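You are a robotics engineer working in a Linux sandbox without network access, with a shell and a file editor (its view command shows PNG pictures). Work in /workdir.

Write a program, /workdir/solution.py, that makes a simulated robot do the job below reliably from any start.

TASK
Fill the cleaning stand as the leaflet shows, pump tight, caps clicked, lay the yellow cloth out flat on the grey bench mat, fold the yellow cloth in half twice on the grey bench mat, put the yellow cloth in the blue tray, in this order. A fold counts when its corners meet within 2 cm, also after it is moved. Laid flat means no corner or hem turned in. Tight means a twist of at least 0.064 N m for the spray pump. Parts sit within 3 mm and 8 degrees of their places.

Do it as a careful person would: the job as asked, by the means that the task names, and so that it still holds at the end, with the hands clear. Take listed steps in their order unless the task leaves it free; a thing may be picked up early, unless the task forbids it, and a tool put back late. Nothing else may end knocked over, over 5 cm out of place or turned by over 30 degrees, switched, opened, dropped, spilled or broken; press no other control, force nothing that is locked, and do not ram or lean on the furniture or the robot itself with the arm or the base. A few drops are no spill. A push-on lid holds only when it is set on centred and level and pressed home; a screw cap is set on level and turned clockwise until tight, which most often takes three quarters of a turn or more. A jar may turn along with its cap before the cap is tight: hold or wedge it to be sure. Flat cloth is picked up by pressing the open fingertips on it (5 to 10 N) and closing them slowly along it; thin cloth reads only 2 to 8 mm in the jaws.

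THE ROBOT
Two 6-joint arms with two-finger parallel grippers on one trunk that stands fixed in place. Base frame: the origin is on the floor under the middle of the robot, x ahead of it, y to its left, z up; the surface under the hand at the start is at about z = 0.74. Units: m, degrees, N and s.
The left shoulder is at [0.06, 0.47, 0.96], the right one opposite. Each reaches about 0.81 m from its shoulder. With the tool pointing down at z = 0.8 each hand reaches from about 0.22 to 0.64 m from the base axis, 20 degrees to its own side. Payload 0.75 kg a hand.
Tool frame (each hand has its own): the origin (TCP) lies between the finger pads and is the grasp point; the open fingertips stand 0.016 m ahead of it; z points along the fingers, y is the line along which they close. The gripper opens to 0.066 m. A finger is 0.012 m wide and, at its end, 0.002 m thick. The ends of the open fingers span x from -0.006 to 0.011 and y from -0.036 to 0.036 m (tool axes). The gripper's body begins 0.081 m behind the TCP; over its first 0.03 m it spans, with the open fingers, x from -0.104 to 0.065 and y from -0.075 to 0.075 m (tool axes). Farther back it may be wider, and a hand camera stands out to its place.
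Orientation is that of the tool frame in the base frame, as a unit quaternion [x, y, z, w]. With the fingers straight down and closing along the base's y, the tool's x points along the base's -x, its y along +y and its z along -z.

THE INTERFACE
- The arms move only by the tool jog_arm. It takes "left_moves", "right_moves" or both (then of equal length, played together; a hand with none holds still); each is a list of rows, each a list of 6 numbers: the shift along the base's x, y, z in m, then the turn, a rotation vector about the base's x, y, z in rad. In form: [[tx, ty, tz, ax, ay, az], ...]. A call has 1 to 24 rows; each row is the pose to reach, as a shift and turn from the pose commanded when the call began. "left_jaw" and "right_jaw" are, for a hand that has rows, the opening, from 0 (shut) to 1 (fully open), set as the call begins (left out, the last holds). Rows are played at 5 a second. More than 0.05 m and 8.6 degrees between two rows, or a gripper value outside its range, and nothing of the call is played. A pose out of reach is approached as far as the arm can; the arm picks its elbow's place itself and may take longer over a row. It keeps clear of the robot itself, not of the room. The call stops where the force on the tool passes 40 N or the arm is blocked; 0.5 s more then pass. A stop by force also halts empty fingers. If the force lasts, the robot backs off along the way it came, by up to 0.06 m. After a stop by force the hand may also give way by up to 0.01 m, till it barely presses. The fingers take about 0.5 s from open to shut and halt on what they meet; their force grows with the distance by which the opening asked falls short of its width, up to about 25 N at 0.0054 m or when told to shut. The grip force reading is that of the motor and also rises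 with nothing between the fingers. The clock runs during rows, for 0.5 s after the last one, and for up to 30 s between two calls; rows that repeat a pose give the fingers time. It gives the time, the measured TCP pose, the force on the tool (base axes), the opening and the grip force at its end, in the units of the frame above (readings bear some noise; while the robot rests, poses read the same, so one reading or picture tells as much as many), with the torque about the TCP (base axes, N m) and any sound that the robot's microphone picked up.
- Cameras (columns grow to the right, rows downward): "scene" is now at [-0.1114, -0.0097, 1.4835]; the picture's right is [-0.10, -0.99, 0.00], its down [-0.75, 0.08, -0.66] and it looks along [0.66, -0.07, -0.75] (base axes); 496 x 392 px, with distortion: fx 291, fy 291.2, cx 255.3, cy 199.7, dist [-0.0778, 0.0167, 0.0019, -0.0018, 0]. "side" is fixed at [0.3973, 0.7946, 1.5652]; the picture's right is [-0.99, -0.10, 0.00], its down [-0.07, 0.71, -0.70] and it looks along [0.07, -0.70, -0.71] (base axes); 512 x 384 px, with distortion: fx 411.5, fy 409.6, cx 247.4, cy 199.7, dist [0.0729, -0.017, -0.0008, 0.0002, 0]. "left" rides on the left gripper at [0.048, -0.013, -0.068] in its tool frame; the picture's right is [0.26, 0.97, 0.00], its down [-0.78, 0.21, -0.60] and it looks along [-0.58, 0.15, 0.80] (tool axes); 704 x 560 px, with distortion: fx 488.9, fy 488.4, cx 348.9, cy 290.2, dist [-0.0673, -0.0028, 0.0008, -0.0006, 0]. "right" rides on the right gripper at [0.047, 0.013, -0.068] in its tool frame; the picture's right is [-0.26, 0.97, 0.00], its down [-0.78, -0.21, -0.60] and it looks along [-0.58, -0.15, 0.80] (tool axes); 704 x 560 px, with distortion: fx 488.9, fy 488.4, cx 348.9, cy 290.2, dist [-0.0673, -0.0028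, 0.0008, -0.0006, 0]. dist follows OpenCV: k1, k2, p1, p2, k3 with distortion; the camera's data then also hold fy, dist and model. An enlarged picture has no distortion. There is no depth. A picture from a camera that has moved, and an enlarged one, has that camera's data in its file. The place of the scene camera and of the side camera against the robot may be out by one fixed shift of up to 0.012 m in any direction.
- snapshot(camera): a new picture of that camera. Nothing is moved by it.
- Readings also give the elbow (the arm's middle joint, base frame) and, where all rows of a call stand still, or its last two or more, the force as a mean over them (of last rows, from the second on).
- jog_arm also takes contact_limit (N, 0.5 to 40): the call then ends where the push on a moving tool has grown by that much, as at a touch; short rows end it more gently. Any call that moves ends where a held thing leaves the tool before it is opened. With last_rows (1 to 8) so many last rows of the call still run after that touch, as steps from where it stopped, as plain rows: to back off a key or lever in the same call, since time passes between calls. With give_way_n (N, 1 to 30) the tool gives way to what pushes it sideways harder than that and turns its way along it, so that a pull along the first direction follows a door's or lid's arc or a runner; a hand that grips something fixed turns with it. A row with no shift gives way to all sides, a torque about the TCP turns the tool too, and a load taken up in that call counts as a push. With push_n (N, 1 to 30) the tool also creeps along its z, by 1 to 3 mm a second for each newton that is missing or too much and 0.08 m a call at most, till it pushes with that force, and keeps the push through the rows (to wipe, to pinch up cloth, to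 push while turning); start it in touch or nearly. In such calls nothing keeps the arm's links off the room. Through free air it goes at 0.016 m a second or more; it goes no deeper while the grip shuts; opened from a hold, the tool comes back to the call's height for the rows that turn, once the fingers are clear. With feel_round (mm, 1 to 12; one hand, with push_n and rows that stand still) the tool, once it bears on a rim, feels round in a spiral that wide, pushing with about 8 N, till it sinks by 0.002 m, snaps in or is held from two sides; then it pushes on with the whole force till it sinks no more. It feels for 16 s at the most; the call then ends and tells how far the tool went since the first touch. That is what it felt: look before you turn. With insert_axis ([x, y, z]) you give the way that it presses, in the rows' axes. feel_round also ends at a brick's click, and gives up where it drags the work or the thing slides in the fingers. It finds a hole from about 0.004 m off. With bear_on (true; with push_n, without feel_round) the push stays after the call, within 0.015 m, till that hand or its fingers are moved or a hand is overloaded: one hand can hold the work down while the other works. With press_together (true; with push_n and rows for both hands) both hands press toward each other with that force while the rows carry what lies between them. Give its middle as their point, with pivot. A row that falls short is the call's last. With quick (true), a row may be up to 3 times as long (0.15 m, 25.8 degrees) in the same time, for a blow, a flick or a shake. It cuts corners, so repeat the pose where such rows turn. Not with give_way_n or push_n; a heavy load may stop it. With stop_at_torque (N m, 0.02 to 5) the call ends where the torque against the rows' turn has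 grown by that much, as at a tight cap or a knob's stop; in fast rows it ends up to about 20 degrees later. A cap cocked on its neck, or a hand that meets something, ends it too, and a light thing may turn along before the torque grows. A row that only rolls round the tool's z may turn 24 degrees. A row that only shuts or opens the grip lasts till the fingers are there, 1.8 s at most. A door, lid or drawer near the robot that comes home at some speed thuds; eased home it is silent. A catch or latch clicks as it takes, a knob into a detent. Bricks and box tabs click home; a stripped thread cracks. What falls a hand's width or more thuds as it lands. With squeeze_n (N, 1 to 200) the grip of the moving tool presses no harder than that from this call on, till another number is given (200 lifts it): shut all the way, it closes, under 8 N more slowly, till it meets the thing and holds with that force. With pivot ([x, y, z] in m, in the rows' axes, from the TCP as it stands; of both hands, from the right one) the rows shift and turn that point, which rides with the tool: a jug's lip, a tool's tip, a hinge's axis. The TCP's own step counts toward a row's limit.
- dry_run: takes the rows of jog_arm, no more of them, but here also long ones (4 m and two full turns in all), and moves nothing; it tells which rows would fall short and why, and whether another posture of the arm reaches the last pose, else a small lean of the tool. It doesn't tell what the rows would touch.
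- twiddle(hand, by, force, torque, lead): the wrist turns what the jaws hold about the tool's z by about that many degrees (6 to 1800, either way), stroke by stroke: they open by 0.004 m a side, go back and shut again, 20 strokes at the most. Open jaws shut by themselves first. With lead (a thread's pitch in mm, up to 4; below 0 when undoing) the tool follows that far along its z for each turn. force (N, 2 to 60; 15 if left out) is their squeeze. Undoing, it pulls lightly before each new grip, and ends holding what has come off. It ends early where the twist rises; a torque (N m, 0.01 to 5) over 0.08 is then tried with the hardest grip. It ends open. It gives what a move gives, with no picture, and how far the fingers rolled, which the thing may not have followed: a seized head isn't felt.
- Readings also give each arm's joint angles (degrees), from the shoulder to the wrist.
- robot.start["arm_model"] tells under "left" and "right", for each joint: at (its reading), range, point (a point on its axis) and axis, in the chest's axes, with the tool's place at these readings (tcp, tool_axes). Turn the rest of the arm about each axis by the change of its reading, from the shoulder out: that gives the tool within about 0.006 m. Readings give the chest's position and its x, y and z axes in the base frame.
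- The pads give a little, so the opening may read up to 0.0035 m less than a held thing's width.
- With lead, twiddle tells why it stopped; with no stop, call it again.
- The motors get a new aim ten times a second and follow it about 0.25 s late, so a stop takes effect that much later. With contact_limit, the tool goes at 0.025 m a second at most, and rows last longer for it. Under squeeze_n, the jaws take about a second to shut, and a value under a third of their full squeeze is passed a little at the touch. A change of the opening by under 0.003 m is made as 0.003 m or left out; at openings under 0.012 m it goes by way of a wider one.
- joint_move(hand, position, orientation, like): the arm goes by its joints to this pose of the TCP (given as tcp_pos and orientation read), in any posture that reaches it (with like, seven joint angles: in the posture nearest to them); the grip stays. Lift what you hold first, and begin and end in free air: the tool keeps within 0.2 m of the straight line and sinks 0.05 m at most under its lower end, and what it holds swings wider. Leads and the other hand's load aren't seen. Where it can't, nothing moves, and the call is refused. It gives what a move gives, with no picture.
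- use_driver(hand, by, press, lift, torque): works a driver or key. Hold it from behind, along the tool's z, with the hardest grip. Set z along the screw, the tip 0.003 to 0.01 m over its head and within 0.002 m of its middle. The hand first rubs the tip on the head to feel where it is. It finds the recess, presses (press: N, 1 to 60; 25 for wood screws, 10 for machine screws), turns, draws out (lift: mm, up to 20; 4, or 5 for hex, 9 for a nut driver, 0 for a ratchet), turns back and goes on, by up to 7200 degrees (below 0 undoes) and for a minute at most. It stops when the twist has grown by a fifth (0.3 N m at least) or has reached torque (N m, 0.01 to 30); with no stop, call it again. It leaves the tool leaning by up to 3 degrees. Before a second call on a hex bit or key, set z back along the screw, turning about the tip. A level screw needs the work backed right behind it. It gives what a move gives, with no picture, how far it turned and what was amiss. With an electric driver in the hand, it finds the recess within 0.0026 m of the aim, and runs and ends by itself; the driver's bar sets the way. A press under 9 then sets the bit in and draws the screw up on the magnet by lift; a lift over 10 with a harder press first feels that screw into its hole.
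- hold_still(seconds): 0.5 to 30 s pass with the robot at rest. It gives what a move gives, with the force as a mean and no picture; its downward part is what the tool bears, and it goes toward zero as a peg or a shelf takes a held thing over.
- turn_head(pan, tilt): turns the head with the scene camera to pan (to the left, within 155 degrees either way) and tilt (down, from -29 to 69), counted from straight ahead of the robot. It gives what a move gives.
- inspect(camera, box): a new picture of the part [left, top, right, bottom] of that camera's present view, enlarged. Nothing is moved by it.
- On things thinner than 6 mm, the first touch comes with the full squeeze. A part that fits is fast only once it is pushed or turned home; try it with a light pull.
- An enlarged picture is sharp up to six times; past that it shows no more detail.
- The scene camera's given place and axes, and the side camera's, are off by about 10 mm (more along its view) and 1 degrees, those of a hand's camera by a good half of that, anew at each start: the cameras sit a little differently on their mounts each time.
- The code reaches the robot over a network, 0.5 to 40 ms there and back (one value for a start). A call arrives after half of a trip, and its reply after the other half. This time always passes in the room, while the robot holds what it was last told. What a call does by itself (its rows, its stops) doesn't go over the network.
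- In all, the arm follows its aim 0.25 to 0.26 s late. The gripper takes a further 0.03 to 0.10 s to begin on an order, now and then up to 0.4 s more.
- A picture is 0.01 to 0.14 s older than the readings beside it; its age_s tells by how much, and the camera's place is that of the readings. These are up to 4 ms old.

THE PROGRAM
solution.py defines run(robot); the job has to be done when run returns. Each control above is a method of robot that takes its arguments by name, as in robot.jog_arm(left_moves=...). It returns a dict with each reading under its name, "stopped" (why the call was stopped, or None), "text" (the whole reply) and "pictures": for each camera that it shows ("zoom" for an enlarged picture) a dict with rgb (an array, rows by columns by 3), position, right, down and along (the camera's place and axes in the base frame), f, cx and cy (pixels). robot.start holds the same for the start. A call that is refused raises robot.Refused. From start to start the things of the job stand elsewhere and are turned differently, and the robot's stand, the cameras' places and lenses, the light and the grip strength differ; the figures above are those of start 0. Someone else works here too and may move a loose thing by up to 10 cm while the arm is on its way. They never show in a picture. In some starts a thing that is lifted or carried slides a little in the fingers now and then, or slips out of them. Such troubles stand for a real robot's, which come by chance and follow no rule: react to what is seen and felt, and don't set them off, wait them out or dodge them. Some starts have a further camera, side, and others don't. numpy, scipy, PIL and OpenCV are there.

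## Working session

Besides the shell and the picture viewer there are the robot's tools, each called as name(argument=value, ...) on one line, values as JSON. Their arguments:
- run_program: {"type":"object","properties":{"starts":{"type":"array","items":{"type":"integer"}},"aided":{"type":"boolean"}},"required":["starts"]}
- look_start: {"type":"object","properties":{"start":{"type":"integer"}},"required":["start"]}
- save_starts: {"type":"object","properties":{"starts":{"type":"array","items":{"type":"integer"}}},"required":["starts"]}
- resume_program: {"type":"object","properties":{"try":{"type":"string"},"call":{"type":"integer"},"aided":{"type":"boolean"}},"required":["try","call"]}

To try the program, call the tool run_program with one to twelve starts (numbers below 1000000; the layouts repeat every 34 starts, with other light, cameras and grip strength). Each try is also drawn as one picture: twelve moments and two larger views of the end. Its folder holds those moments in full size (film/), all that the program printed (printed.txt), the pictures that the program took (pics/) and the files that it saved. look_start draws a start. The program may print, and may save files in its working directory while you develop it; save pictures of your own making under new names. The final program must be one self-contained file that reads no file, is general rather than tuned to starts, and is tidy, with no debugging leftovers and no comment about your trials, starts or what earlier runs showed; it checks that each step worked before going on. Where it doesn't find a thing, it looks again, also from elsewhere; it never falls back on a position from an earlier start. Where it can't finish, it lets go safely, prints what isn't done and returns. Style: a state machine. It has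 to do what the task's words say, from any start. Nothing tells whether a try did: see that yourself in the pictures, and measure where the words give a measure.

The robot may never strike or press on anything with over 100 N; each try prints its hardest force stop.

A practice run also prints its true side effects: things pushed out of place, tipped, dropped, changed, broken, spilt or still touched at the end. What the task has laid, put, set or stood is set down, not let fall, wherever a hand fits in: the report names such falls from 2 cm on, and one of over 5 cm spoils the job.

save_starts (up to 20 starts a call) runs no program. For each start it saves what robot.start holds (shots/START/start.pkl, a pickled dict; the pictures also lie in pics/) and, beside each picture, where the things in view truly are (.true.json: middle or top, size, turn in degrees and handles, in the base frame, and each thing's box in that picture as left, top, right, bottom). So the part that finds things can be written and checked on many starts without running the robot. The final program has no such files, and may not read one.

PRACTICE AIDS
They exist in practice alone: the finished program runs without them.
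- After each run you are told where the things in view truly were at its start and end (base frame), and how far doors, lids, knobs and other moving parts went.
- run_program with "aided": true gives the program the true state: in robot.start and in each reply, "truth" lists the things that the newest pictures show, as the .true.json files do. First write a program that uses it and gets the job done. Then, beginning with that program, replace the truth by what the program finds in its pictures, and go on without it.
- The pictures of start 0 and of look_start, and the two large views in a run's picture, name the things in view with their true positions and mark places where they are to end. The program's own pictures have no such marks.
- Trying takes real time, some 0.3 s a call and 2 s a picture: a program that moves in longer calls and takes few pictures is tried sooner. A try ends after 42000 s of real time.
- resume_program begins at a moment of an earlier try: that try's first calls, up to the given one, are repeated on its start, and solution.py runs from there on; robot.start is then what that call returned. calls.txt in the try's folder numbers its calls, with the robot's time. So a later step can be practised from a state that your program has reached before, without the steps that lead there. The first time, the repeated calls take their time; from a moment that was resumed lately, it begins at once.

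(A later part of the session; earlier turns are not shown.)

```bash
cd /workdir/dev; cat dv.py; cat t_surv.py | head -40; cat ../parts/p60_see.py
```

```text
"""offline helpers: views from a run's log"""
import build,pickle,cv2,numpy as np
from harness import read_log
from mont import mont
sol=build.load(); globals().update({k:v for k,v in sol.__dict__.items() if not k.startswith('__')})
class Run:
    def __init__(s,name,cal=None):
        s.dir='/workdir/runs/'+name; s.L=read_log(s.dir); s.cal=Calibration(); s.cal.values=pickle.load(open(cal or s.dir+'/cal.pkl','rb'))
        s.q=[]; q={}; s.T=[]; T={}; s.w=[]; w={}
        for n,e in s.L:
            for h in HANDS:
                if h+'_tcp_pos' in e: q[h]=read_joints(h,e); w[h]=e[h+'_grip_width']
            for t in e.get('truth',[]): T[t['name']]=t
            s.q.append(dict(q)); s.T.append(dict(T)); s.w.append(dict(w))
    def tool(s,n,h): return forward(h,s.q[n][h]+s.cal.offsets(h))
    def view(s,n):
        e=s.L[n][1]; cam=e['args']['camera']; p=dict(list(e['pics'].values())[0]); p['rgb']=np.ascontiguousarray(cv2.imread(s.dir+'/img/%04d.png'%n)[...,::-1])
        bs=given_pose(p) if cam=='scene' else s.q[n][cam]; return View(p,cam,bs,s.cal.camera_pose(cam,bs))
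    def shots(s): return [n for n,(name,e) in enumerate(s.L) if name in('snapshot','inspect')]
def draw(im,v,pts,col=(0,0,255),closed=False,k=1):
    cv2.polylines(im,[np.rint(((v.project(np.asarray(pts))+0.5)*k-0.5)*16).astype(np.int32)],closed,col,1,cv2.LINE_AA,4)
def bgr(v,k=1,g=1):
    im=np.ascontiguousarray((255*(v.rgb[...,::-1]/255)**g).astype(np.uint8)); return im if k==1 else cv2.resize(im,None,fx=k,fy=k,interpolation=cv2.INTER_CUBIC)
def masked(R,n):
    v=R.view(n); P=[]
    for h in HANDS:
        p=arm_pieces(h,R.q[n][h]+R.cal.offsets(h),R.w[n][h]); P+=p[:6] if h==v.camera else p
    hide_pieces(v,P); return v
def dots(im,v,th,col=(0,0,255),k=1,others=()):
    for p in (v.project(th.edges(v,others)[0])+0.5)*k-0.5: cv2.circle(im,tuple(np.rint(p*16).astype(int)),10,col,-1,cv2.LINE_AA,4)

def shape_of(n): return PARTS[n].shape if n in PARTS else FIXTURES[n][0] if n in FIXTURES else POST if n=='post' else LEAFLET
def restored(f):
    b=Bench(None); d=pickle.load(open(f,'rb')); b.things={n:Thing(shape_of(n),Pose(*v)) for n,v in d['things'].items()}; b.mounted=d['mounted']; b.mat=d['mat']; b.heap=d['heap']; return b
"""replay the part search on the survey pictures of earlier runs"""
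from dv import *
import glob,sys,time,os
np.set_printoptions(precision=1,suppress=True,linewidth=200)
def survey_views(R):
    k=next(n for n,(name,e) in enumerate(R.L) if n>20 and name not in('snapshot','inspect') and R.L[n-1][0]=='inspect' and R.L[n-2][0]=='inspect')
    return [masked(R,n) for n in R.shots() if n<k][1:],k
if __name__=='__main__':
  names=sys.argv[1].split(',') if sys.argv[1]!='all' else list(PARTS)
  for d in sys.argv[2:]:
    d=os.path.basename(d)
    if not os.path.exists('/workdir/runs/'+d+'/cal.pkl'): continue
    R=Run(d); b=restored(sorted(glob.glob(R.dir+'/state/*'))[0]); views,k=survey_views(R); T=R.T[k-1]; out=d+' '
    for n in list(PARTS)[list(PARTS).index(names[0]):]: b.things.pop(n,None)
    for n in names:
        t0=time.time(); ok=b.locate(n,views)
        out+='| %s '%n[-5:]+(str((b.things[n].point(PARTS[n].shape.height/2)-T[n]['centre'])*1e3) if ok else 'MISSING')+' %.1fs '%(time.time()-t0)
    print(out,flush=True)
# ---------------------------------------------------------------- finding things

HUES = {"blue": (-0.47, 0.36, 0.13), "navy": (-0.25, 0.21, 0.1), "green": (-0.57, -0.42, 0.18),
        "orange": (0.74, -1.05, 0.25), "red": (0.9, -0.25, 0.22), "wood": (0.25, -0.31, 0.1),
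        "yellow": (0.16, -1.0, 0.3)}
DARKNESS = {"dark": (-0.35, -0.7), "black": (-0.65, -1.05)}
CELL = 0.004
CELLS = np.stack(np.meshgrid(np.arange(0.14, 0.76, CELL), np.arange(-0.68, 0.68, CELL), [TABLE], indexing="ij"), -1)[:, :, 0]
MID_BENCH = CELLS[35:120:2, 80:260:2].reshape(-1, 3)


def cell_values(grid, points):
    """The values that a map of the bench's cells has under these points."""
    index = np.clip(np.rint((points[..., :2] - CELLS[0, 0, :2]) / CELL).astype(int), 0, np.array(grid.shape) - 1)
    return grid[index[..., 0], index[..., 1]]


def ramp(values, low, high):
    return np.clip((values - low) / (high - low), 0, 1)


def tones(view):
    """Redness, blueness and brightness of each pixel, as logarithms against the grey mat."""
    if "tones" not in view.cache:
        rgb = cv2.GaussianBlur(view.rgb.astype(np.float32), (0, 0), 0.8)
        pixels = view.project(MID_BENCH)
        seen = view.pick(rgb, pixels[view.shows(pixels)])
        seen = seen[(seen.mean(1) > 70) & (np.ptp(seen, axis=1) < 0.22 * seen.mean(1))]
        mat = np.median(seen, 0) if len(seen) > 20 else np.full(3, 128, np.float32)
        red, green, blue = cv2.split(np.log(rgb / mat + 0.04))
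        view.cache["tones"] = np.dstack([red - green, blue - green, np.maximum(np.maximum(red, green), blue)])
    return view.cache["tones"]


def likeness(tone, colour):
    """How well, from 0 to 1, these tones match that colour."""
    redness, blueness, bright = np.moveaxis(tone, -1, 0)
    if colour in HUES:
        red, blue, spread = HUES[colour]
        off = ((redness - red) ** 2 + (blueness - blue) ** 2) / (2 * spread ** 2)
        return np.exp(-off ** 2) * ramp(bright, -1.5, -1.1)
    tint = np.hypot(redness, blueness)
    if colour in DARKNESS:
        return ramp(bright, *DARKNESS[colour]) * ramp(tint, 0.5, 0.3)
    brightness = {"white": ramp(bright, 0.08, 0.3), "grey": ramp(bright, -0.7, -0.4),
                  "dim": ramp(bright, 0, -0.2) * ramp(bright, -1.0, -0.7)}
    return brightness[colour] * ramp(tint, 0.2, 0.1)


def votes(views, cells, z, radius, colour):
    """For each of the cells, the share of the views that see that colour at that height over it."""
    total, count = np.zeros(cells.shape[:2]), np.full(cells.shape[:2], 0.1 + 0.02 * len(views))
    for view in views:
        points = cells + UP * z * MM
        if radius:
            points = points + unit((view.pose.p - cells) * [1, 1, 0]) * radius * MM
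        pixels = view.project(points)
        shown = view.shows(pixels, 2)
        total[shown] += likeness(view.pick(tones(view), pixels[shown]), colour)
        count += shown
    return (total / count).astype(np.float32)


def likely_poses(rest, views, allowed, count):
    """The allowed places where a resting thing's colours show best, as (score, pose); blanks count on open ground only."""
    border = int(max(np.hypot(*spot[:2]) for spot in rest.spots + rest.blanks) * MM / CELL) + 2
    window = tuple(slice(max(0, along.min() - border), along.max() + border) for along in np.nonzero(allowed))
    cells, allowed = CELLS[window], allowed[window]
    maps = {kind: votes(views, cells, *kind) for kind in {spot[2:] for spot in rest.spots}}

    ground = ndimage.binary_erosion(allowed, iterations=3, border_value=1) | ~ndimage.binary_fill_holes(allowed)

    def mean_of(spots, yaw, weight=1):
        shifts = [rot_z(yaw) @ [x, y, 0] * MM / CELL for x, y, *_ in spots]
        return np.mean([cv2.warpAffine(maps[spot[2:]] * weight, np.float32([[1, 0, -shift[1]], [0, 1, -shift[0]]]),
                                       allowed.shape[::-1]) for spot, shift in zip(spots, shifts)], 0)

    groups = [[spot for spot in rest.spots if spot[4] == colour] for colour in {spot[4] for spot in rest.spots}]
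    scores = np.array([np.prod([mean_of(group, yaw) for group in groups], 0) ** (1 / len(groups))
                       - mean_of(rest.blanks, yaw, ground) for yaw in rest.yaws])
    best = cv2.GaussianBlur(scores.max(0), (0, 0), 0.8) * allowed
    peaks = np.argwhere((best == ndimage.maximum_filter(best, 7)) & (best > 0.08))
    peaks = peaks[np.argsort(-best[tuple(peaks.T)])[:count]]
    return [(best[i, j], Pose(cells[i, j], rot_z(rest.yaws[scores[:, i, j].argmax()])) * rest.pose) for i, j in peaks]


def colour_share(name, thing, views, others=()):
    """How well a part's bands of colour show where it is supposed to be; None if they are out of sight."""
    found = []
    for view in views:
        for radius, z, colour in PARTS[name].bands:
            centre, axis = thing.point(z * MM), thing.pose.R[:, 2]
            point = (centre + unit(np.cross(axis, np.cross(view.pose.p - centre, axis))) * radius * MM)[None]
            if view.shows(view.project(point), 3)[0] and not thing.covered(point, view, others)[0]:
                found.append(likeness(view.pick(tones(view), view.project(point)), colour)[0])
    return np.mean(found) if found else None


def table_freedom(thing, shift):
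    """How a thing that rests on the table may be off its supposed pose."""
    axis = thing.pose.R[:, 2]
    shifts = np.diag([shift, shift, 1.0 * MM])
    if is_lying(thing):
        return twists(shifts, [UP * 8 * DEG, np.cross(UP, axis) * 2 * DEG], axis * thing.shape.height * 0.6)
    if isinstance(thing.shape, Slab):
        return twists(shifts, [UP * 3 * DEG])
    return twists(shifts, np.eye(3)[:2] * 0.3 * DEG)


def home_in(thing, views, others=(), reach=6 * MM):
    """Fit a resting thing that is known to about that reach; returns the share of its edges that show."""
    take_best(thing, views, level_search(reach, max(1.0 * MM, reach / 7)), others, reach / 3)
    if is_lying(thing):
        take_best(thing, views, twists(np.outer(np.arange(-18, 19) * MM, thing.pose.R[:, 2] * [1, 1, 0])), others)
    if isinstance(thing.shape, Slab) or is_lying(thing):
        step = min(1.5 * DEG, 1.2 * MM / thing.shape.radius)
        take_best(thing, views, grid_of(yaw_search(thing, 7 * step, step), level_search(2 * MM, 1 * MM)), others)
    return fit_edges(thing, views, table_freedom(thing, 3 * MM), others)


def is_lying(thing):
    return abs(thing.pose.R[2, 2]) < 0.7


def yaw_search(thing, reach, step):
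    return twists(turns=np.outer(np.arange(-reach, reach + step / 2, step), UP),
                  about=thing.pose.R[:, 2] * thing.shape.height * 0.7)


def best_heading(thing, pivot, views, others):
    """The lying thing, turned about the pivot and shifted a little to where its edges show best."""
    def trial(yaw):
        choice = Thing(thing.shape, Pose(pivot, rot_z(yaw)) * thing.pose.shifted(-pivot))
        tries = grid_of(yaw_search(choice, 8 * DEG, 4 * DEG), level_search(10 * MM, 2.5 * MM))
        return take_best(choice, views, tries, others, 2 * MM), choice

    choices = [choice for _, choice in sorted(map(trial, np.arange(0, 360, 20) * DEG), key=lambda pair: -pair[0])[:4]]
    return max(choices, key=lambda choice: home_in(choice, views, others, 3 * MM))


def sharpest(views, point, count):
    """The views that show the point, the sharpest first."""
    showing = [view for view in views if view.shows(view.project(point[None]), 10)[0]]
    return sorted(showing, key=lambda view: view.pixel_size(point))[:count]


def search(shape, rest, views, allowed, others=(), count=3):
    """The best match for a resting thing on the allowed cells, as (colour score, share of edges, thing)."""
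    found = []
    for score, pose in likely_poses(rest, views, allowed, count):
        if not found or score > 0.5 * found[0][0]:
            thing = Thing(shape, pose)
            near = sharpest(views, thing.point(shape.height / 2), 5)
            if is_lying(thing):
                thing = best_heading(thing, (pose * rest.pose.inverse()).p, near[:4], others)
            found.append((score, home_in(thing, near, others, 14 * MM if isinstance(shape, Slab) else 6 * MM), thing))
    return max(found, key=lambda match: match[0] * match[1], default=(0, 0, None))


def find_mat(views):
    """The cells of the grey mat, with what stands on it."""
    grey = (votes(views, CELLS, 0, 0, "grey") > 0.5).astype(np.uint8)
    _, labels, stats, _ = cv2.connectedComponentsWithStats(cv2.morphologyEx(grey, cv2.MORPH_OPEN, np.ones((5, 5))))
    if len(stats) < 2:
        raise Trouble("the grey mat is not in sight")
    cells = np.argwhere(labels == 1 + stats[1:, cv2.CC_STAT_AREA].argmax())
    near = cells[cells[:, 0] < cells[:, 0].min() + 0.25 / CELL]
    mat = np.zeros(grey.shape, bool)
    mat[int(np.percentile(near[:, 0], 0.6)):, near[:, 1].min():int(np.percentile(near[:, 1], 99.8)) + 1] = True
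    return mat


def find_leaflet(landmarks, stand, mat, view):
    """The leaflet behind the stand: on the plane of most landmarks there, where the view shows print."""
    points = landmarks[(landmarks[:, 2] > TABLE + 0.03) & (length((landmarks - stand)[:, :2]) < 0.4)] - stand

    def support(plane):
        return np.sum(np.abs(points @ heading(plane[0]) - points[:, 2] * np.tan(LEAFLET_LEAN) - plane[1]) < 0.003)

    yaw, depth = max(itertools.product(np.arange(-30, 31) * DEG, np.arange(0.03, 0.26, 0.003)), key=support)
    R = rot_z(yaw) @ rot_y(LEAFLET_LEAN - np.pi / 2)
    middle = stand + heading(yaw) * depth + R @ (LEAFLET.size * [0.5, 0, -1])
    sides = np.arange(-0.5, 0.35, 0.003)
    sheet = middle + sides[:, None, None] * R[:, 1] + np.arange(-0.1, 0.08, 0.003)[:, None] * R[:, 0]
    busy = np.tanh(sample(length(np.concatenate(gradients(view, 1.0), 2)), view.project(sheet)) / 3).mean(1)
    busy[sheet[:, 0, 1] > CELLS[mat][:, 1].max() + 0.02] = 0
    side = sides[ndimage.uniform_filter1d(busy, int(LEAFLET.size[1] / 0.003), mode="constant").argmax()]
    leaflet = Thing(LEAFLET, Pose(middle + side * R[:, 1], R))
    take_best(leaflet, [view], twists(np.outer(np.arange(-0.04, 0.02, 0.002), R[:, 1])))
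    return leaflet
```

View /workdir/runs/020_start101/img/0004.png

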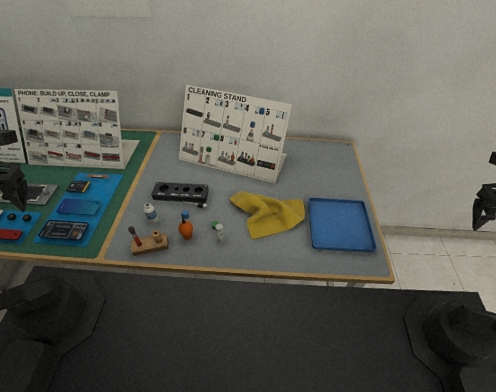

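```bash
cd /workdir/dev; cat replay.py; cat > t_rs.py <<'EOF'
"""replay a run's survey from its log"""
from dv import *
import sys
np.set_printoptions(precision=2,suppress=True,linewidth=200)
class Rep:
    class Refused(Exception): pass
    def __init__(s,name):
        s.dir='/workdir/runs/'+name; s.L=read_log(s.dir); s.n=0; s.start=dict(s.L[0][1]); s.truth={}
        sz={'scene':(392,496),'side':(384,512)}
        s.start['pictures']={c:dict(p,rgb=np.zeros(sz.get(c,(560,704))+(3,),np.uint8)) for c,p in s.start['pics'].items()}
    def __getattr__(s,name):
        def f(**k):
            s.n+=1; nm,e=s.L[s.n]; assert nm==name,(s.n,nm,name); e=dict(e)
            for t in e.get('truth',[]): s.truth[t['name']]=t
            e['pictures']={c:dict(p,rgb=np.ascontiguousarray(cv2.imread(s.dir+'/img/%04d.png'%s.n)[...,::-1])) for c,p in e['pics'].items()}
            return e
        return f
if __name__=='__main__':
  for nm in sys.argv[1:]:
    r=Rep(nm); c=Cell(r); b=Bench(c); old=sol.search
    def search(*a,**k):
        o=old(*a,**k); print('  search %.2f %.2f'%o[:2],o[2] and o[2].pose.p*1e3); return o
    if len(sys.argv)==2: sol.search=search
    for h in HANDS: c.anchor(h,PARKED[h])
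    try: b.survey()
    except Trouble as t: print(t)
    print(nm,[(n[-6:],((t.point(t.shape.height/2)-r.truth[n]['centre'])*1e3).round(0).astype(int).tolist()) for n,t in b.things.items() if n in r.truth and n in PARTS],'missing',set(PARTS)-set(b.things))
    print(c.calibration.values*1e3)
EOF
python3 t_rs.py 020_start101
```

```text
"""a robot that gives back the replies of a logged run, in order"""
from dv import *
class Replay:
    class Refused(Exception): pass
    def __init__(s,name):
        s.dir='/workdir/runs/'+name; s.L=read_log(s.dir); s.n=0; s.start=s.reply(0)
    def reply(s,n):
        e=dict(s.L[n][1]); e['pictures']={}
        for c,p in e['pics'].items():
            p=dict(p); im=cv2.imread(s.dir+'/img/%04d.png'%n) if n else np.zeros((560,704,3) if c in HANDS else (392,496,3),np.uint8)
            p['rgb']=np.ascontiguousarray(im[...,::-1]); e['pictures'][c]=p
        return e
    def __getattr__(s,name):
        def f(**k):
            s.n+=1; assert s.L[s.n][0]==name,(s.n,s.L[s.n][0],name); return s.reply(s.n)
        return f
  search 0.54 0.24 [534.58 299.32 739.52]
the stand is not in sight
020_start101 [] missing {'spray bottle', 'spray pump', 'swab tube', 'blue cap', 'green cap', 'dust blower', 'dust brush'}
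[ -9.51  12.28  -1.84  24.32  -7.38 -84.22   7.34   2.1   27.52  15.5  -50.58  26.13  -0.97  14.35   6.47 -11.2    2.3   56.65   1.11   2.98  -1.76   0.28   9.51  -4.98  -7.83 -15.08 -10.71  -0.78
  32.52 -15.71]
```

```bash
cd /workdir/dev; cat > t_y.py <<'EOF'
from t_rs import *
r=Rep(sys.argv[1]); c=Cell(r); b=Bench(c); old=sol.search; K={}
def search(shape,rest,views,allowed,others=(),count=3):
    o=old(shape,rest,views,allowed,others,count); K.update(o=o,views=views,allowed=allowed,others=others,rest=rest); raise Trouble('x')
sol.search=search
for h in HANDS: c.anchor(h,PARKED[h])
try: b.survey()
except Trouble: pass
th=K['o'][2]; print(K['o'][:2],th.pose.p,np.degrees(np.arctan2(th.pose.R[1,0],th.pose.R[0,0])))
for s,p in likely_poses(K['rest'],K['views'],K['allowed'],3): print(s,p.p,np.degrees(np.arctan2(p.R[1,0],p.R[0,0])))
print('leaflet',b.things['leaflet'].pose.p, len(c.calibration.landmarks))
fs=[]
for i,v in enumerate(sharpest(K['views'],th.point(0.013),6)):
    im=bgr(v); dots(im,v,th); cv2.imwrite(f'/tmp/v{i}.png',im); fs.append(f'/tmp/v{i}.png')
import os; os.system('python3 mont.py /tmp/m.png 3 560 '+' '.join(fs))
EOF
python3 t_y.py 020_start101
```

```text
(np.float32(0.5407132), np.float64(0.2388646288209607)) [0.53 0.3  0.74] -91.3066286290378
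0.5407132 [0.53 0.28 0.74] -93.0
0.45668286 [0.53 0.24 0.74] -90.0
0.2243295 [ 0.55 -0.31  0.74] -72.0
leaflet [0.75 0.13 0.87] 235
```

View /tmp/m.png

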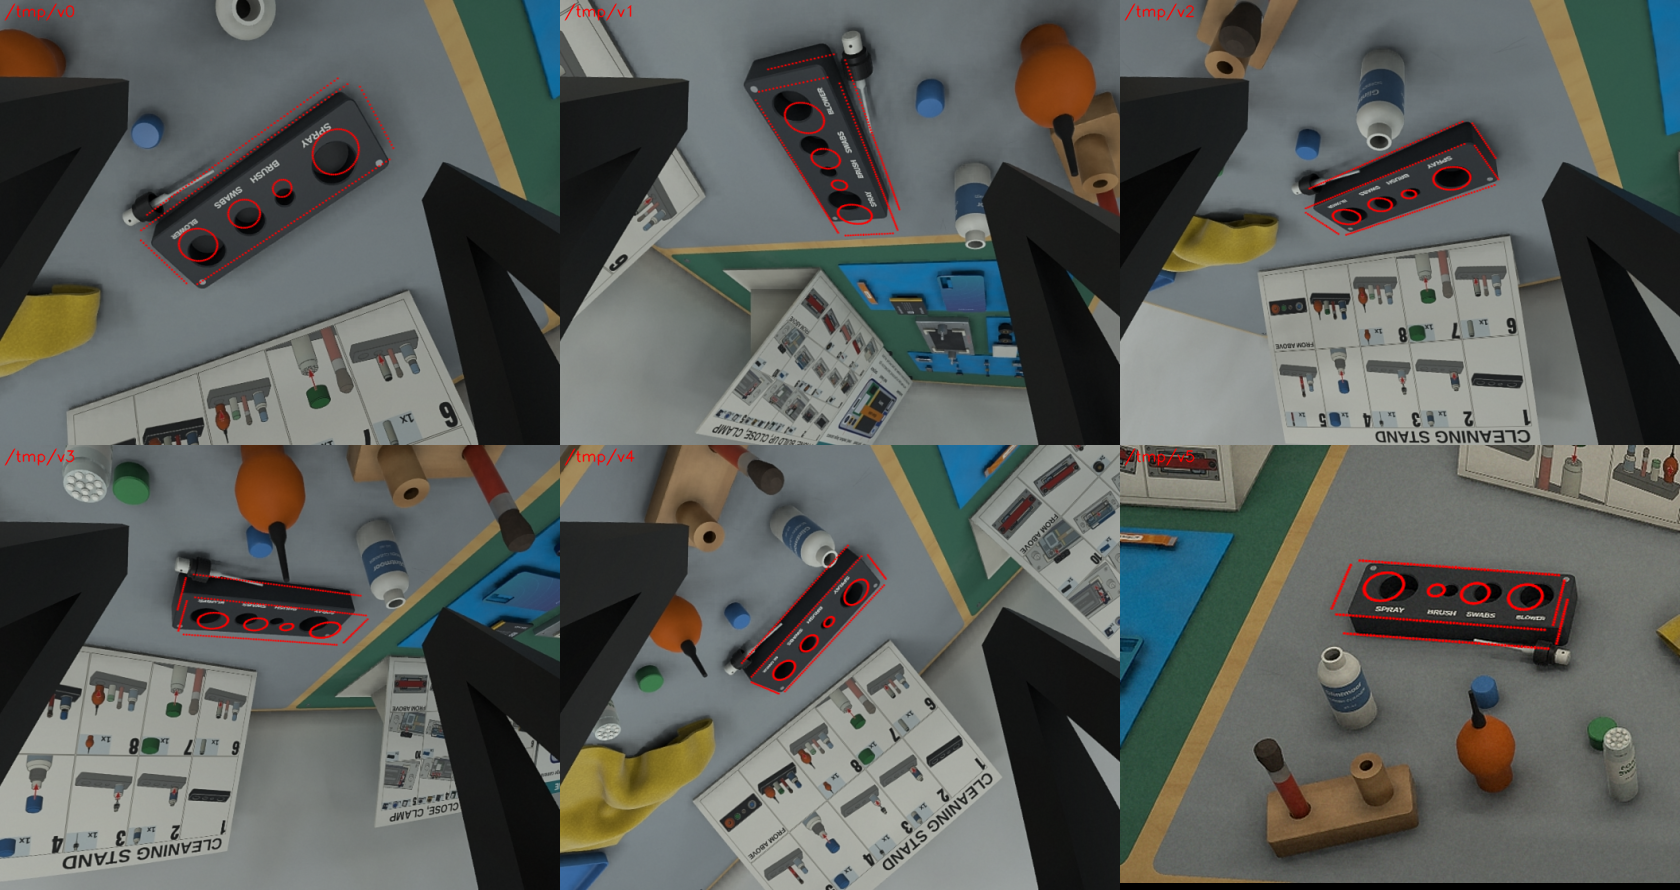

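```bash
cd /workdir; cat parts/p30_calib.py; cd dev; python3 - <<'EOF'
import glob,pickle,numpy as np
np.set_printoptions(precision=1,suppress=True,linewidth=250)
V=np.array([pickle.load(open(f,'rb')) for f in sorted(glob.glob('/workdir/runs/01[3-7]_*/cal.pkl')+glob.glob('/workdir/runs/020_*/cal.pkl'))])*1e3
print(len(V)); print(V.mean(0)); print(V.std(0)); print(np.abs(V).max(0))
EOF
```

```text
# ---------------------------------------------------------------- calibration

class Calibration:
    """The joints' zero errors and the errors of the cameras' mounts.

    They are found by bundle adjustment from features that the pictures share, together with
    the outline of each hand's own fingers.
    """

    ARM_SPREAD = np.r_[np.array([2, 0.7, 0.7, 4, 3, 3]) * DEG, [5 * MM] * 3, [0.7 * DEG] * 3]
    SPREAD = np.r_[ARM_SPREAD, ARM_SPREAD, [15 * MM] * 3, [1.2 * DEG] * 3]
    SHOT_SPREAD = np.repeat([0.25 * MM, 0.05 * DEG], 3)
    START = {"left": 0, "right": 12, "scene": 24}

    def __init__(self):
        self.values = np.zeros(30)
        self.landmarks = np.zeros((0, 3))

    def offsets(self, hand):
        return self.values[self.START[hand]:][:6]

    def mount(self, hand, values=None):
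        values = self.values if values is None else values
        return CAMERA_MOUNT[hand].nudged(values[self.START[hand] + 6:][:6])

    def camera_pose(self, camera, basis, values=None):
        """The true pose of a camera; basis is the arm's joint reading or the scene camera's given pose."""
        values = self.values if values is None else values
        own = values[self.START[camera]:][:6]
        if camera == "scene":
            return basis.nudged(own)
        return forward(camera, basis + own) * self.mount(camera, values)

    def solve(self, shots):
        """Fit everything to these views; returns how many features bear each of them out."""
        fingers = {hand: FingerOutline([view for view in shots if view.camera == hand]) for hand in HANDS}
        for hand in HANDS:
            self.fit_mount(hand, fingers[hand])
        for view in shots:
            view.pose = self.camera_pose(view.camera, view.basis)
            if view.camera in HANDS:
                view.hidden = fingers[view.camera].hidden
        shot_of, point_of, seen, points = feature_tracks(shots)
        if len(points) < 40:
            return np.zeros(len(shots), int)
        slack = np.zeros((len(shots), 6))
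        sharpness = np.array([min(view.focal[0], 700.0) for view in shots])[shot_of, None] / 0.4
        for tolerance in np.r_[np.geomspace(40, 1.2, 14), [1.2] * 4]:
            poses, slopes = self.linearise(shots, slack)
            axes = np.array([pose.R for pose in poses])[shot_of]
            local = np.einsum("nji,nj->ni", axes, points[point_of] - np.array([p.p for p in poses])[shot_of])
            local[:, 2] = np.maximum(local[:, 2], 0.05)
            miss = (local[:, :2] / local[:, 2:] - seen) * sharpness
            weight = 1 / np.sqrt(1 + (miss ** 2).sum(1, keepdims=True) / tolerance ** 2)
            lens = np.zeros((len(local), 2, 3))
            lens[:, 0, 0] = lens[:, 1, 1] = 1 / local[:, 2]
            lens[:, :, 2] = -local[:, :2] / local[:, 2:] ** 2
            lens *= (sharpness * weight)[:, :, None]
            by_pose = np.concatenate([-lens, np.cross(lens, local[:, None, :])], 2)
            step, point_step = self.schur_step(by_pose @ slopes[shot_of], lens @ axes.transpose(0, 2, 1),
                                               miss * weight, point_of, slack, fingers)
            self.values += step[:30]
            slack += step[30:].reshape(-1, 6)
            points += point_step
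        good = length(miss) < 2.5
        self.landmarks = points[np.bincount(point_of, good) >= 3]
        for view, own in zip(shots, slack):
            view.pose = self.camera_pose(view.camera, view.basis).nudged(own)
        return np.bincount(shot_of[good], minlength=len(shots))

    def linearise(self, shots, slack):
        """Each shot's pose and its slopes, in its own axes, against all unknowns."""
        poses, slopes = [], np.zeros((len(shots), 6, 30 + slack.size))
        for k, view in enumerate(shots):
            camera, basis = view.camera, view.basis
            pose = self.camera_pose(camera, basis)
            for i in self.START[camera] + np.arange(6 if camera == "scene" else 12):
                moved = pose.inverse() * self.camera_pose(camera, basis, self.values + 1e-4 * np.eye(30)[i])
                slopes[k, :, i] = np.r_[moved.p, rotvec_of(moved.R)] / 1e-4
            slopes[k, :, 30 + 6 * k:36 + 6 * k] = np.eye(6)
            poses.append(pose.nudged(slack[k]))
        return poses, slopes

    def schur_step(self, by_unknown, by_point, miss, point_of, slack, fingers):
        count, size = point_of.max() + 1, by_unknown.shape[2]
        point_point, point_unknown, point_miss = np.zeros((count, 3, 3)), np.zeros((count, 3, size)), np.zeros((count, 3))
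        np.add.at(point_point, point_of, by_point.transpose(0, 2, 1) @ by_point)
        np.add.at(point_unknown, point_of, by_point.transpose(0, 2, 1) @ by_unknown)
        np.add.at(point_miss, point_of, np.einsum("nij,ni->nj", by_point, miss))
        point_inverse = np.linalg.inv(point_point + 100 * np.eye(3))
        reduced = point_inverse @ point_unknown
        flat = by_unknown.reshape(-1, size)
        prior = np.r_[self.SPREAD, np.tile(self.SHOT_SPREAD, len(slack))] ** -2.0
        normal = flat.T @ flat - point_unknown.reshape(-1, size).T @ reduced.reshape(-1, size) + np.diag(prior)
        slope = flat.T @ miss.ravel() - reduced.reshape(-1, size).T @ point_miss.ravel()
        slope += prior * np.r_[self.values, slack.ravel()]
        for hand in HANDS:
            own = self.START[hand] + 6 + np.arange(6)
            here = fingers[hand].misses(self.mount(hand))
            rows = np.array([fingers[hand].misses(self.mount(hand, self.values + 1e-5 * np.eye(30)[i])) - here
                             for i in own]).T / 1e-5
            normal[np.ix_(own, own)] += rows.T @ rows
            slope[own] += rows.T @ here
        step = -np.linalg.solve(normal, slope)
        return step, -np.einsum("nij,nj->ni", point_inverse, point_miss) - reduced @ step

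    def fit_mount(self, hand, fingers):
        own = self.START[hand] + 6 + np.arange(6)
        fit = least_squares(lambda x: np.r_[fingers.misses(CAMERA_MOUNT[hand].nudged(x)), x / self.SPREAD[own]],
                            np.zeros(6), x_scale=self.SPREAD[own])
        self.values[own] = fit.x


def feature_tracks(views):
    """Features seen in several views: the view, the point and the ray of each sighting, and the points."""
    sift, matcher = cv2.SIFT_create(900, contrastThreshold=0.02), cv2.BFMatcher()
    found = []
    for view in views:
        free = (~view.hidden).astype(np.uint8)
        keys, descriptors = sift.detectAndCompute(view.rgb, cv2.erode(free, np.ones((13, 13), np.uint8)))
        found.append((view.undistort(np.array([k.pt for k in keys]).reshape(-1, 2) - 0.25), descriptors))
    parent = {}

    def root(node):
        while parent.setdefault(node, node) != node:
            node = parent[node]
        return node

    for i, j in itertools.combinations(range(len(views)), 2):
        if min(len(found[i][0]), len(found[j][0])) < 20 or length(views[i].pose.p - views[j].pose.p) < 0.02:
            continue
        pairs = np.array([(a.queryIdx, a.trainIdx) for a, b in matcher.knnMatch(found[i][1], found[j][1], k=2)
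                          if a.distance < 0.7 * b.distance])
        if len(pairs) < 14:
            continue
        _, agree = cv2.findEssentialMat(found[i][0][pairs[:, 0]], found[j][0][pairs[:, 1]], np.eye(3),
                                        cv2.RANSAC, 0.999, 0.0016)
        if agree is not None and agree.sum() >= 12:
            for a, b in pairs[agree[:, 0] > 0]:
                parent[root((i, a))] = root((j, b))
    tracks = {}
    for node in parent:
        tracks.setdefault(root(node), []).append(node)
    sightings, points = [], []
    for track in tracks.values():
        if len(track) < 3 or len({i for i, _ in track}) < len(track):
            continue
        rays = unit([views[i].pose.R @ np.r_[found[i][0][k], 1] for i, k in track])
        origins = np.array([views[i].pose.p for i, _ in track])
        point, firmness = nearest_to_rays(origins, rays)
        off = length(unit(point - origins) - rays).max()
        if firmness > 0.002 and off < 0.12 and TABLE - 0.08 < point[2] < TABLE + 0.4:
            sightings += [(i, len(points), *found[i][0][k]) for i, k in track]
            points.append(point)
    table = np.array(sightings).reshape(-1, 4)
    return table[:, 0].astype(int), table[:, 1].astype(int), table[:, 2:], np.array(points)


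def nearest_to_rays(origins, rays):
    """The point nearest to all rays, and how firmly their spread of directions fixes it."""
    off_ray = np.eye(3) - rays[:, :, None] * rays[:, None, :]
    total = off_ray.sum(0)
    point = np.linalg.solve(total + 1e-9 * np.eye(3), np.einsum("nij,nj->i", off_ray, origins))
    return point, np.linalg.eigvalsh(total)[0] / len(rays)


50
[ -1.8  -0.3   0.3   7.4   3.5 -21.4  -0.5  -0.9   1.7  -2.7  -1.7   1.2  -0.4  -1.1  -0.4   6.3   0.6  -3.6  -0.4  -0.3   1.5  -0.7   2.2  -1.9  -0.1  -3.9  -7.6   0.4  -2.1  -1.7]
[18.5  3.9  3.7 43.7 20.6 32.1  3.8  3.2  7.7  6.3  7.1  7.   9.8  3.3  4.9 25.9 19.4 36.7  3.5  3.4  7.   5.2  6.   7.1  5.9  7.8  9.6 11.7 10.   8.9]
[33.6  7.5 10.6 85.4 68.3 97.5 11.9  7.1 19.5 15.6 17.9 19.  23.1 11.2 10.5 59.8 44.8 79.2 10.2  8.5 24.3 13.8 14.7 30.4 15.1 20.2 26.2 26.1 25.7 16. ]
```

```bash
cd /workdir; cat parts/p31_fingers.py; cd dev; cat > t_y.py <<'EOF'
from t_rs import *
r=Rep(sys.argv[1]); c=Cell(r); b=Bench(c); K={}
old=Calibration.solve; ofm=Calibration.fit_mount
def fm(s,h,f):
    ofm(s,h,f); K[h]=f; m=f.misses(s.mount(h)); print(h,'mount',s.values[s.START[h]+6:][:6]*1e3,'misses',len(m),'rms %.2f'%np.sqrt((m**2).mean()))
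def solve(s,shots):
    o=old(s,shots); K['v']=shots; print([v.camera[0] for v in shots],o)
    for h in HANDS: m=K[h].misses(s.mount(h)); print(h,s.values[s.START[h]:][:12]*1e3,'rms %.2f'%np.sqrt((m**2).mean()))
    raise Trouble('x')
Calibration.solve=solve; Calibration.fit_mount=fm
for h in HANDS: c.anchor(h,PARKED[h])
try: b.survey()
except Trouble: pass
fs=[]
for i,v in enumerate([v for v in K['v'] if v.camera=='left']):
    im=bgr(v,g=0.6); cs,_=cv2.findContours(K['left'].hidden.astype(np.uint8),cv2.RETR_LIST,cv2.CHAIN_APPROX_NONE); cv2.drawContours(im,cs,-1,(0,0,255),1)
    cv2.imwrite(f'/tmp/v{i}.png',im); fs.append(f'/tmp/v{i}.png')
import os; os.system('python3 mont.py /tmp/m.png 3 520 '+' '.join(fs))
EOF
python3 t_y.py 020_start101
```

```text
FINGER_EDGES = np.array([[[7.89, 37.42, 15], [13.02, 48.09, -10]],
                         [[9, 33.18, 16.35], [-1.5, 33.04, 16.12]],
                         [[-2.35, 33.33, 15], [-11.32, 35.82, -10]]]) * MM


class FingerOutline:
    """The straight edges of a hand's open fingers, from the part of its pictures that stays dark."""

    def __init__(self, views):
        view = views[0]
        bright = cv2.GaussianBlur(np.max([v.rgb.mean(2) for v in views], 0).astype(np.float32), (0, 0), 0.8)
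        dark = bright < 0.55 * np.median(bright[:view.size[1] // 5])
        count, labels, stats, _ = cv2.connectedComponentsWithStats(dark.astype(np.uint8))
        largest = 1 + np.argsort(-stats[1:, cv2.CC_STAT_AREA])[:2]
        self.hidden = np.isin(labels, largest)
        self.rays = []
        for label in sorted(largest, key=lambda k: stats[k, cv2.CC_STAT_LEFT]):
            outline = max(cv2.findContours((labels == label).astype(np.uint8), cv2.RETR_EXTERNAL,
                                           cv2.CHAIN_APPROX_NONE)[0], key=len)[:, 0]
            self.rays.append(self.edges_of(view, bright, outline))

    @staticmethod
    def edges_of(view, bright, outline):
        """Two rays on each of the outer edge, the tip's edge and the inner edge of one finger."""
        top = outline[outline[:, 1].argmin()]
        near = np.roll(outline, len(outline) // 2 - outline[:, 1].argmin(), 0)
        near = near[(length(near - top) < 170) & (near[:, 0] > 3) & (near[:, 0] < view.size[0] - 4)]
        near = near[np.abs(np.arange(len(near)) - length(near - top).argmin()) < 170].astype(float)
        inward = 1 if top[0] < view.size[0] / 2 else -1
        if (near[-1, 0] - near[0, 0]) * inward < 0:
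            near = near[::-1]
        first = length(near - top).argmin()
        chord = unit(near[-1] - near[first])
        second = first + np.abs((near[first:] - near[first]) @ [chord[1], -chord[0]]).argmax()
        rays = []
        for part in (near[:first - 7], near[first + 6:second - 4], near[second + 6:]):
            if len(part) < 12:
                return None
            along = unit(part[-1] - part[0])
            normal = np.array([along[1], -along[0]])
            steps = np.arange(-5, 5.1, 0.5)
            profile = sample(bright, part[:, None] + steps[:, None] * normal)
            share = (profile - profile[:, :1]) / (profile[:, -1:] - profile[:, :1] + 1e-3)
            edge = view.undistort(part + normal * (5.25 - 0.5 * np.clip(share, 0, 1).sum(1))[:, None])
            vx, vy, x, y = cv2.fitLine((edge * 500).astype(np.float32), cv2.DIST_HUBER, 0.3, 0.01, 0.001)[:, 0]
            direction, middle = np.array([vx, vy]), np.array([x, y]) / 500
            rays.append([np.r_[middle + direction * (direction @ (end - middle)), 1] for end in edge[[0, -1]]])
        return np.array(rays)

    def misses(self, mount):
        """How far, in standard errors, the seen edges lie off the fingers' true edges."""
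        misses = []
        for rays in self.rays:
            if rays is None:
                continue
            side = np.sign((mount.R @ rays[1, 0])[1] * 0.1 + mount.p[1])
            edges = mount.local(FINGER_EDGES * [1, side, 1])
            planes = unit(np.cross(edges[:, 0], edges[:, 1]))
            misses += list(np.einsum("eij,ej->ei", rays, planes).ravel() / 0.001)
        return np.array(misses)


left mount [  15.06    6.05   31.06   77.27 -137.86   -2.09] misses 12 rms 56.93
right mount [ 1.6   2.55 -1.79 -4.82  5.02 -4.66] misses 12 rms 0.27
['s', 's', 'l', 'r', 'l', 'r', 'l', 'r', 'l', 'r', 'l', 'r'] [ 49 105 133  85 140  61 100  48  50  31  47  41]
left [ -9.51  12.28  -1.84  24.32  -7.38 -84.22   7.34   2.1   27.52  15.5  -50.58  26.13] rms 57.81
right [ -0.97  14.35   6.47 -11.2    2.3   56.65   1.11   2.98  -1.76   0.28   9.51  -4.98] rms 0.62
```

View /tmp/m.png

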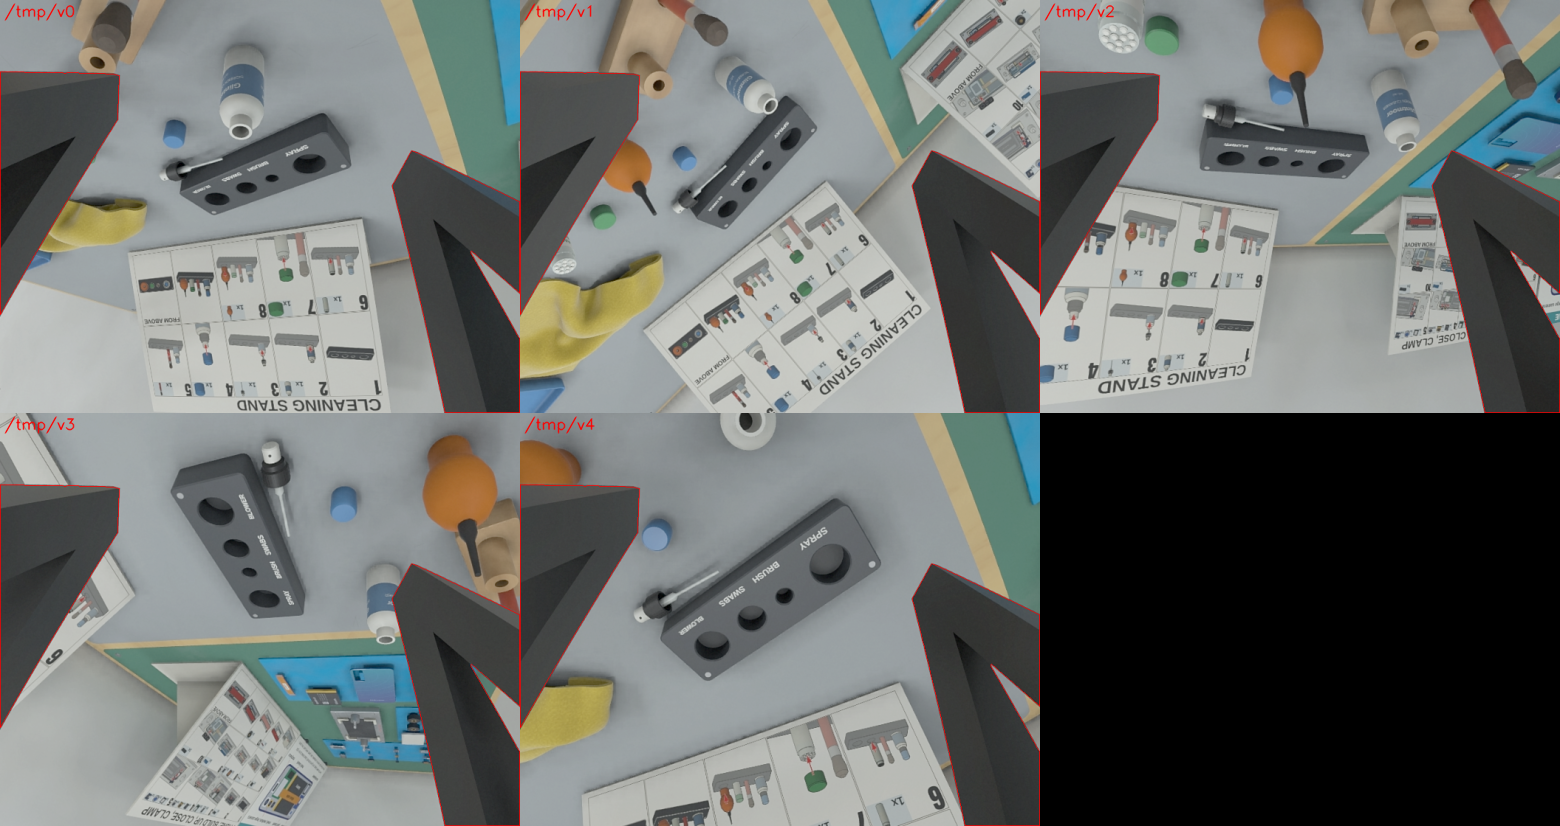

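```bash
cd /workdir/dev; python3 - <<'EOF'
from ed import *
sub('p31','''        top = outline[outline[:, 1].argmin()]
        near = np.roll(outline, len(outline) // 2 - outline[:, 1].argmin(), 0)
''','''        inward = 1 if outline[:, 0].mean() < view.size[0] / 2 else -1
        corner = (outline @ [0.5 * inward, -1]).argmax()
        top, near = outline[corner], np.roll(outline, len(outline) // 2 - corner, 0)
''')
sub('p31','''        inward = 1 if top[0] < view.size[0] / 2 else -1
''','')
sub('p31','''            self.rays.append(self.edges_of(view, bright, outline))
''','''            if (rays := self.edges_of(view, bright, outline)) is not None:
                self.rays.append(rays)
''')
sub('p31','''            if rays is None:
                continue
''','')
cut('p30','    def fit_mount(','def feature_tracks','''    def fit_mount(self, hand, fingers):
        """Place the camera by the fingers' outlines, leaving out an outline that no likely mount explains."""
        own = self.START[hand] + 6 + np.arange(6)
        for rays in fingers.rays, fingers.rays[:1], fingers.rays[1:], []:
            fingers.rays = rays
            fit = least_squares(lambda x: np.r_[fingers.misses(CAMERA_MOUNT[hand].nudged(x)), x / self.SPREAD[own]],
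                                np.zeros(6), x_scale=self.SPREAD[own])
            if fit.cost < 40:
                break
        self.values[own] = fit.x


''')
EOF
cat > t_y.py <<'EOF'
from dv import *
import glob,os
np.set_printoptions(precision=1,suppress=True,linewidth=200)
out=[]
for d in sorted(glob.glob('/workdir/runs/01[3-7]_*')+glob.glob('/workdir/runs/020_*')):
    if not os.path.exists(d+'/log.pkl'): continue
    f=open(d+'/log.pkl','rb'); L=[]
    try:
        for i in range(26): L.append(pickle.load(f))
    except Exception: continue
    for h in HANDS:
        vs=[]
        for n,(nm,e) in enumerate(L):
            if nm=='snapshot' and e['args']['camera']==h:
                p=dict(e['pics'][h]); p['rgb']=cv2.imread(d+'/img/%04d.png'%n)[...,::-1]; vs.append(View(p,h,None,None))
        F=FingerOutline(vs); c=Calibration(); c.fit_mount(h,F); x=c.values[c.START[h]+6:][:6]; m=F.misses(c.mount(h))
        out.append((0.5*((m**2).sum()+((x/c.SPREAD[6:12])**2).sum()),len(F.rays),os.path.basename(d),h))
out.sort(); print(len(out),[round(o[0],1) for o in out[::10]],out[-5:],[o for o in out if o[1]<2])
EOF
python3 t_y.py; python3 t_rs.py 020_start101
```

```text
102 [np.float64(0.3), np.float64(0.8), np.float64(1.0), np.float64(1.4), np.float64(1.6), np.float64(2.0), np.float64(2.3), np.float64(2.7), np.float64(3.3), np.float64(5.0), np.float64(10.2)] [(np.float64(6.494905627183907), 2, '013_start15', 'right'), (np.float64(9.619183312063281), 2, '020_start96', 'left'), (np.float64(9.725291090160658), 2, '017_start192', 'left'), (np.float64(10.157154706490513), 2, '020_start101', 'left'), (np.float64(15.22761359551766), 2, '013_start10', 'right')] []
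  search 0.66 0.93 [544.09 294.49 741.54]
  search 0.67 0.60 [316.39 340.75 739.95]
  search 0.75 0.74 [ 440.97 -280.55  739.86]
  search 0.49 0.89 [362.21 230.44 740.52]
  search 0.69 0.88 [306.48 369.48 744.16]
  search 0.75 0.85 [408.59 145.27 740.5 ]
  search 0.76 0.95 [444.26 255.31 740.74]
  search 0.67 0.90 [419.4  363.74 741.12]
  search 0.65 0.80 [497.76 276.13 758.29]
  search 0.63 0.62 [358.06 121.24 739.49]
020_start101 [('blower', [-1, 0, 1]), (' brush', [-1, 0, 0]), ('en cap', [0, -1, 0]), ('ue cap', [-1, 0, 0]), ('bottle', [-1, 0, 1]), ('y pump', [-1, 0, 1]), ('b tube', [-1, -1, -1])] missing set()
[-11.12  -1.88   0.9   26.18   2.64 -42.04  -0.91   4.61  14.8   -0.11  -7.42  -2.68   1.16  -2.74   3.67 -11.42  10.78  44.29   1.59   2.5   -1.79  -5.35   5.19  -4.45  -2.81   1.42 -26.53  22.58
  27.07 -16.24]
```

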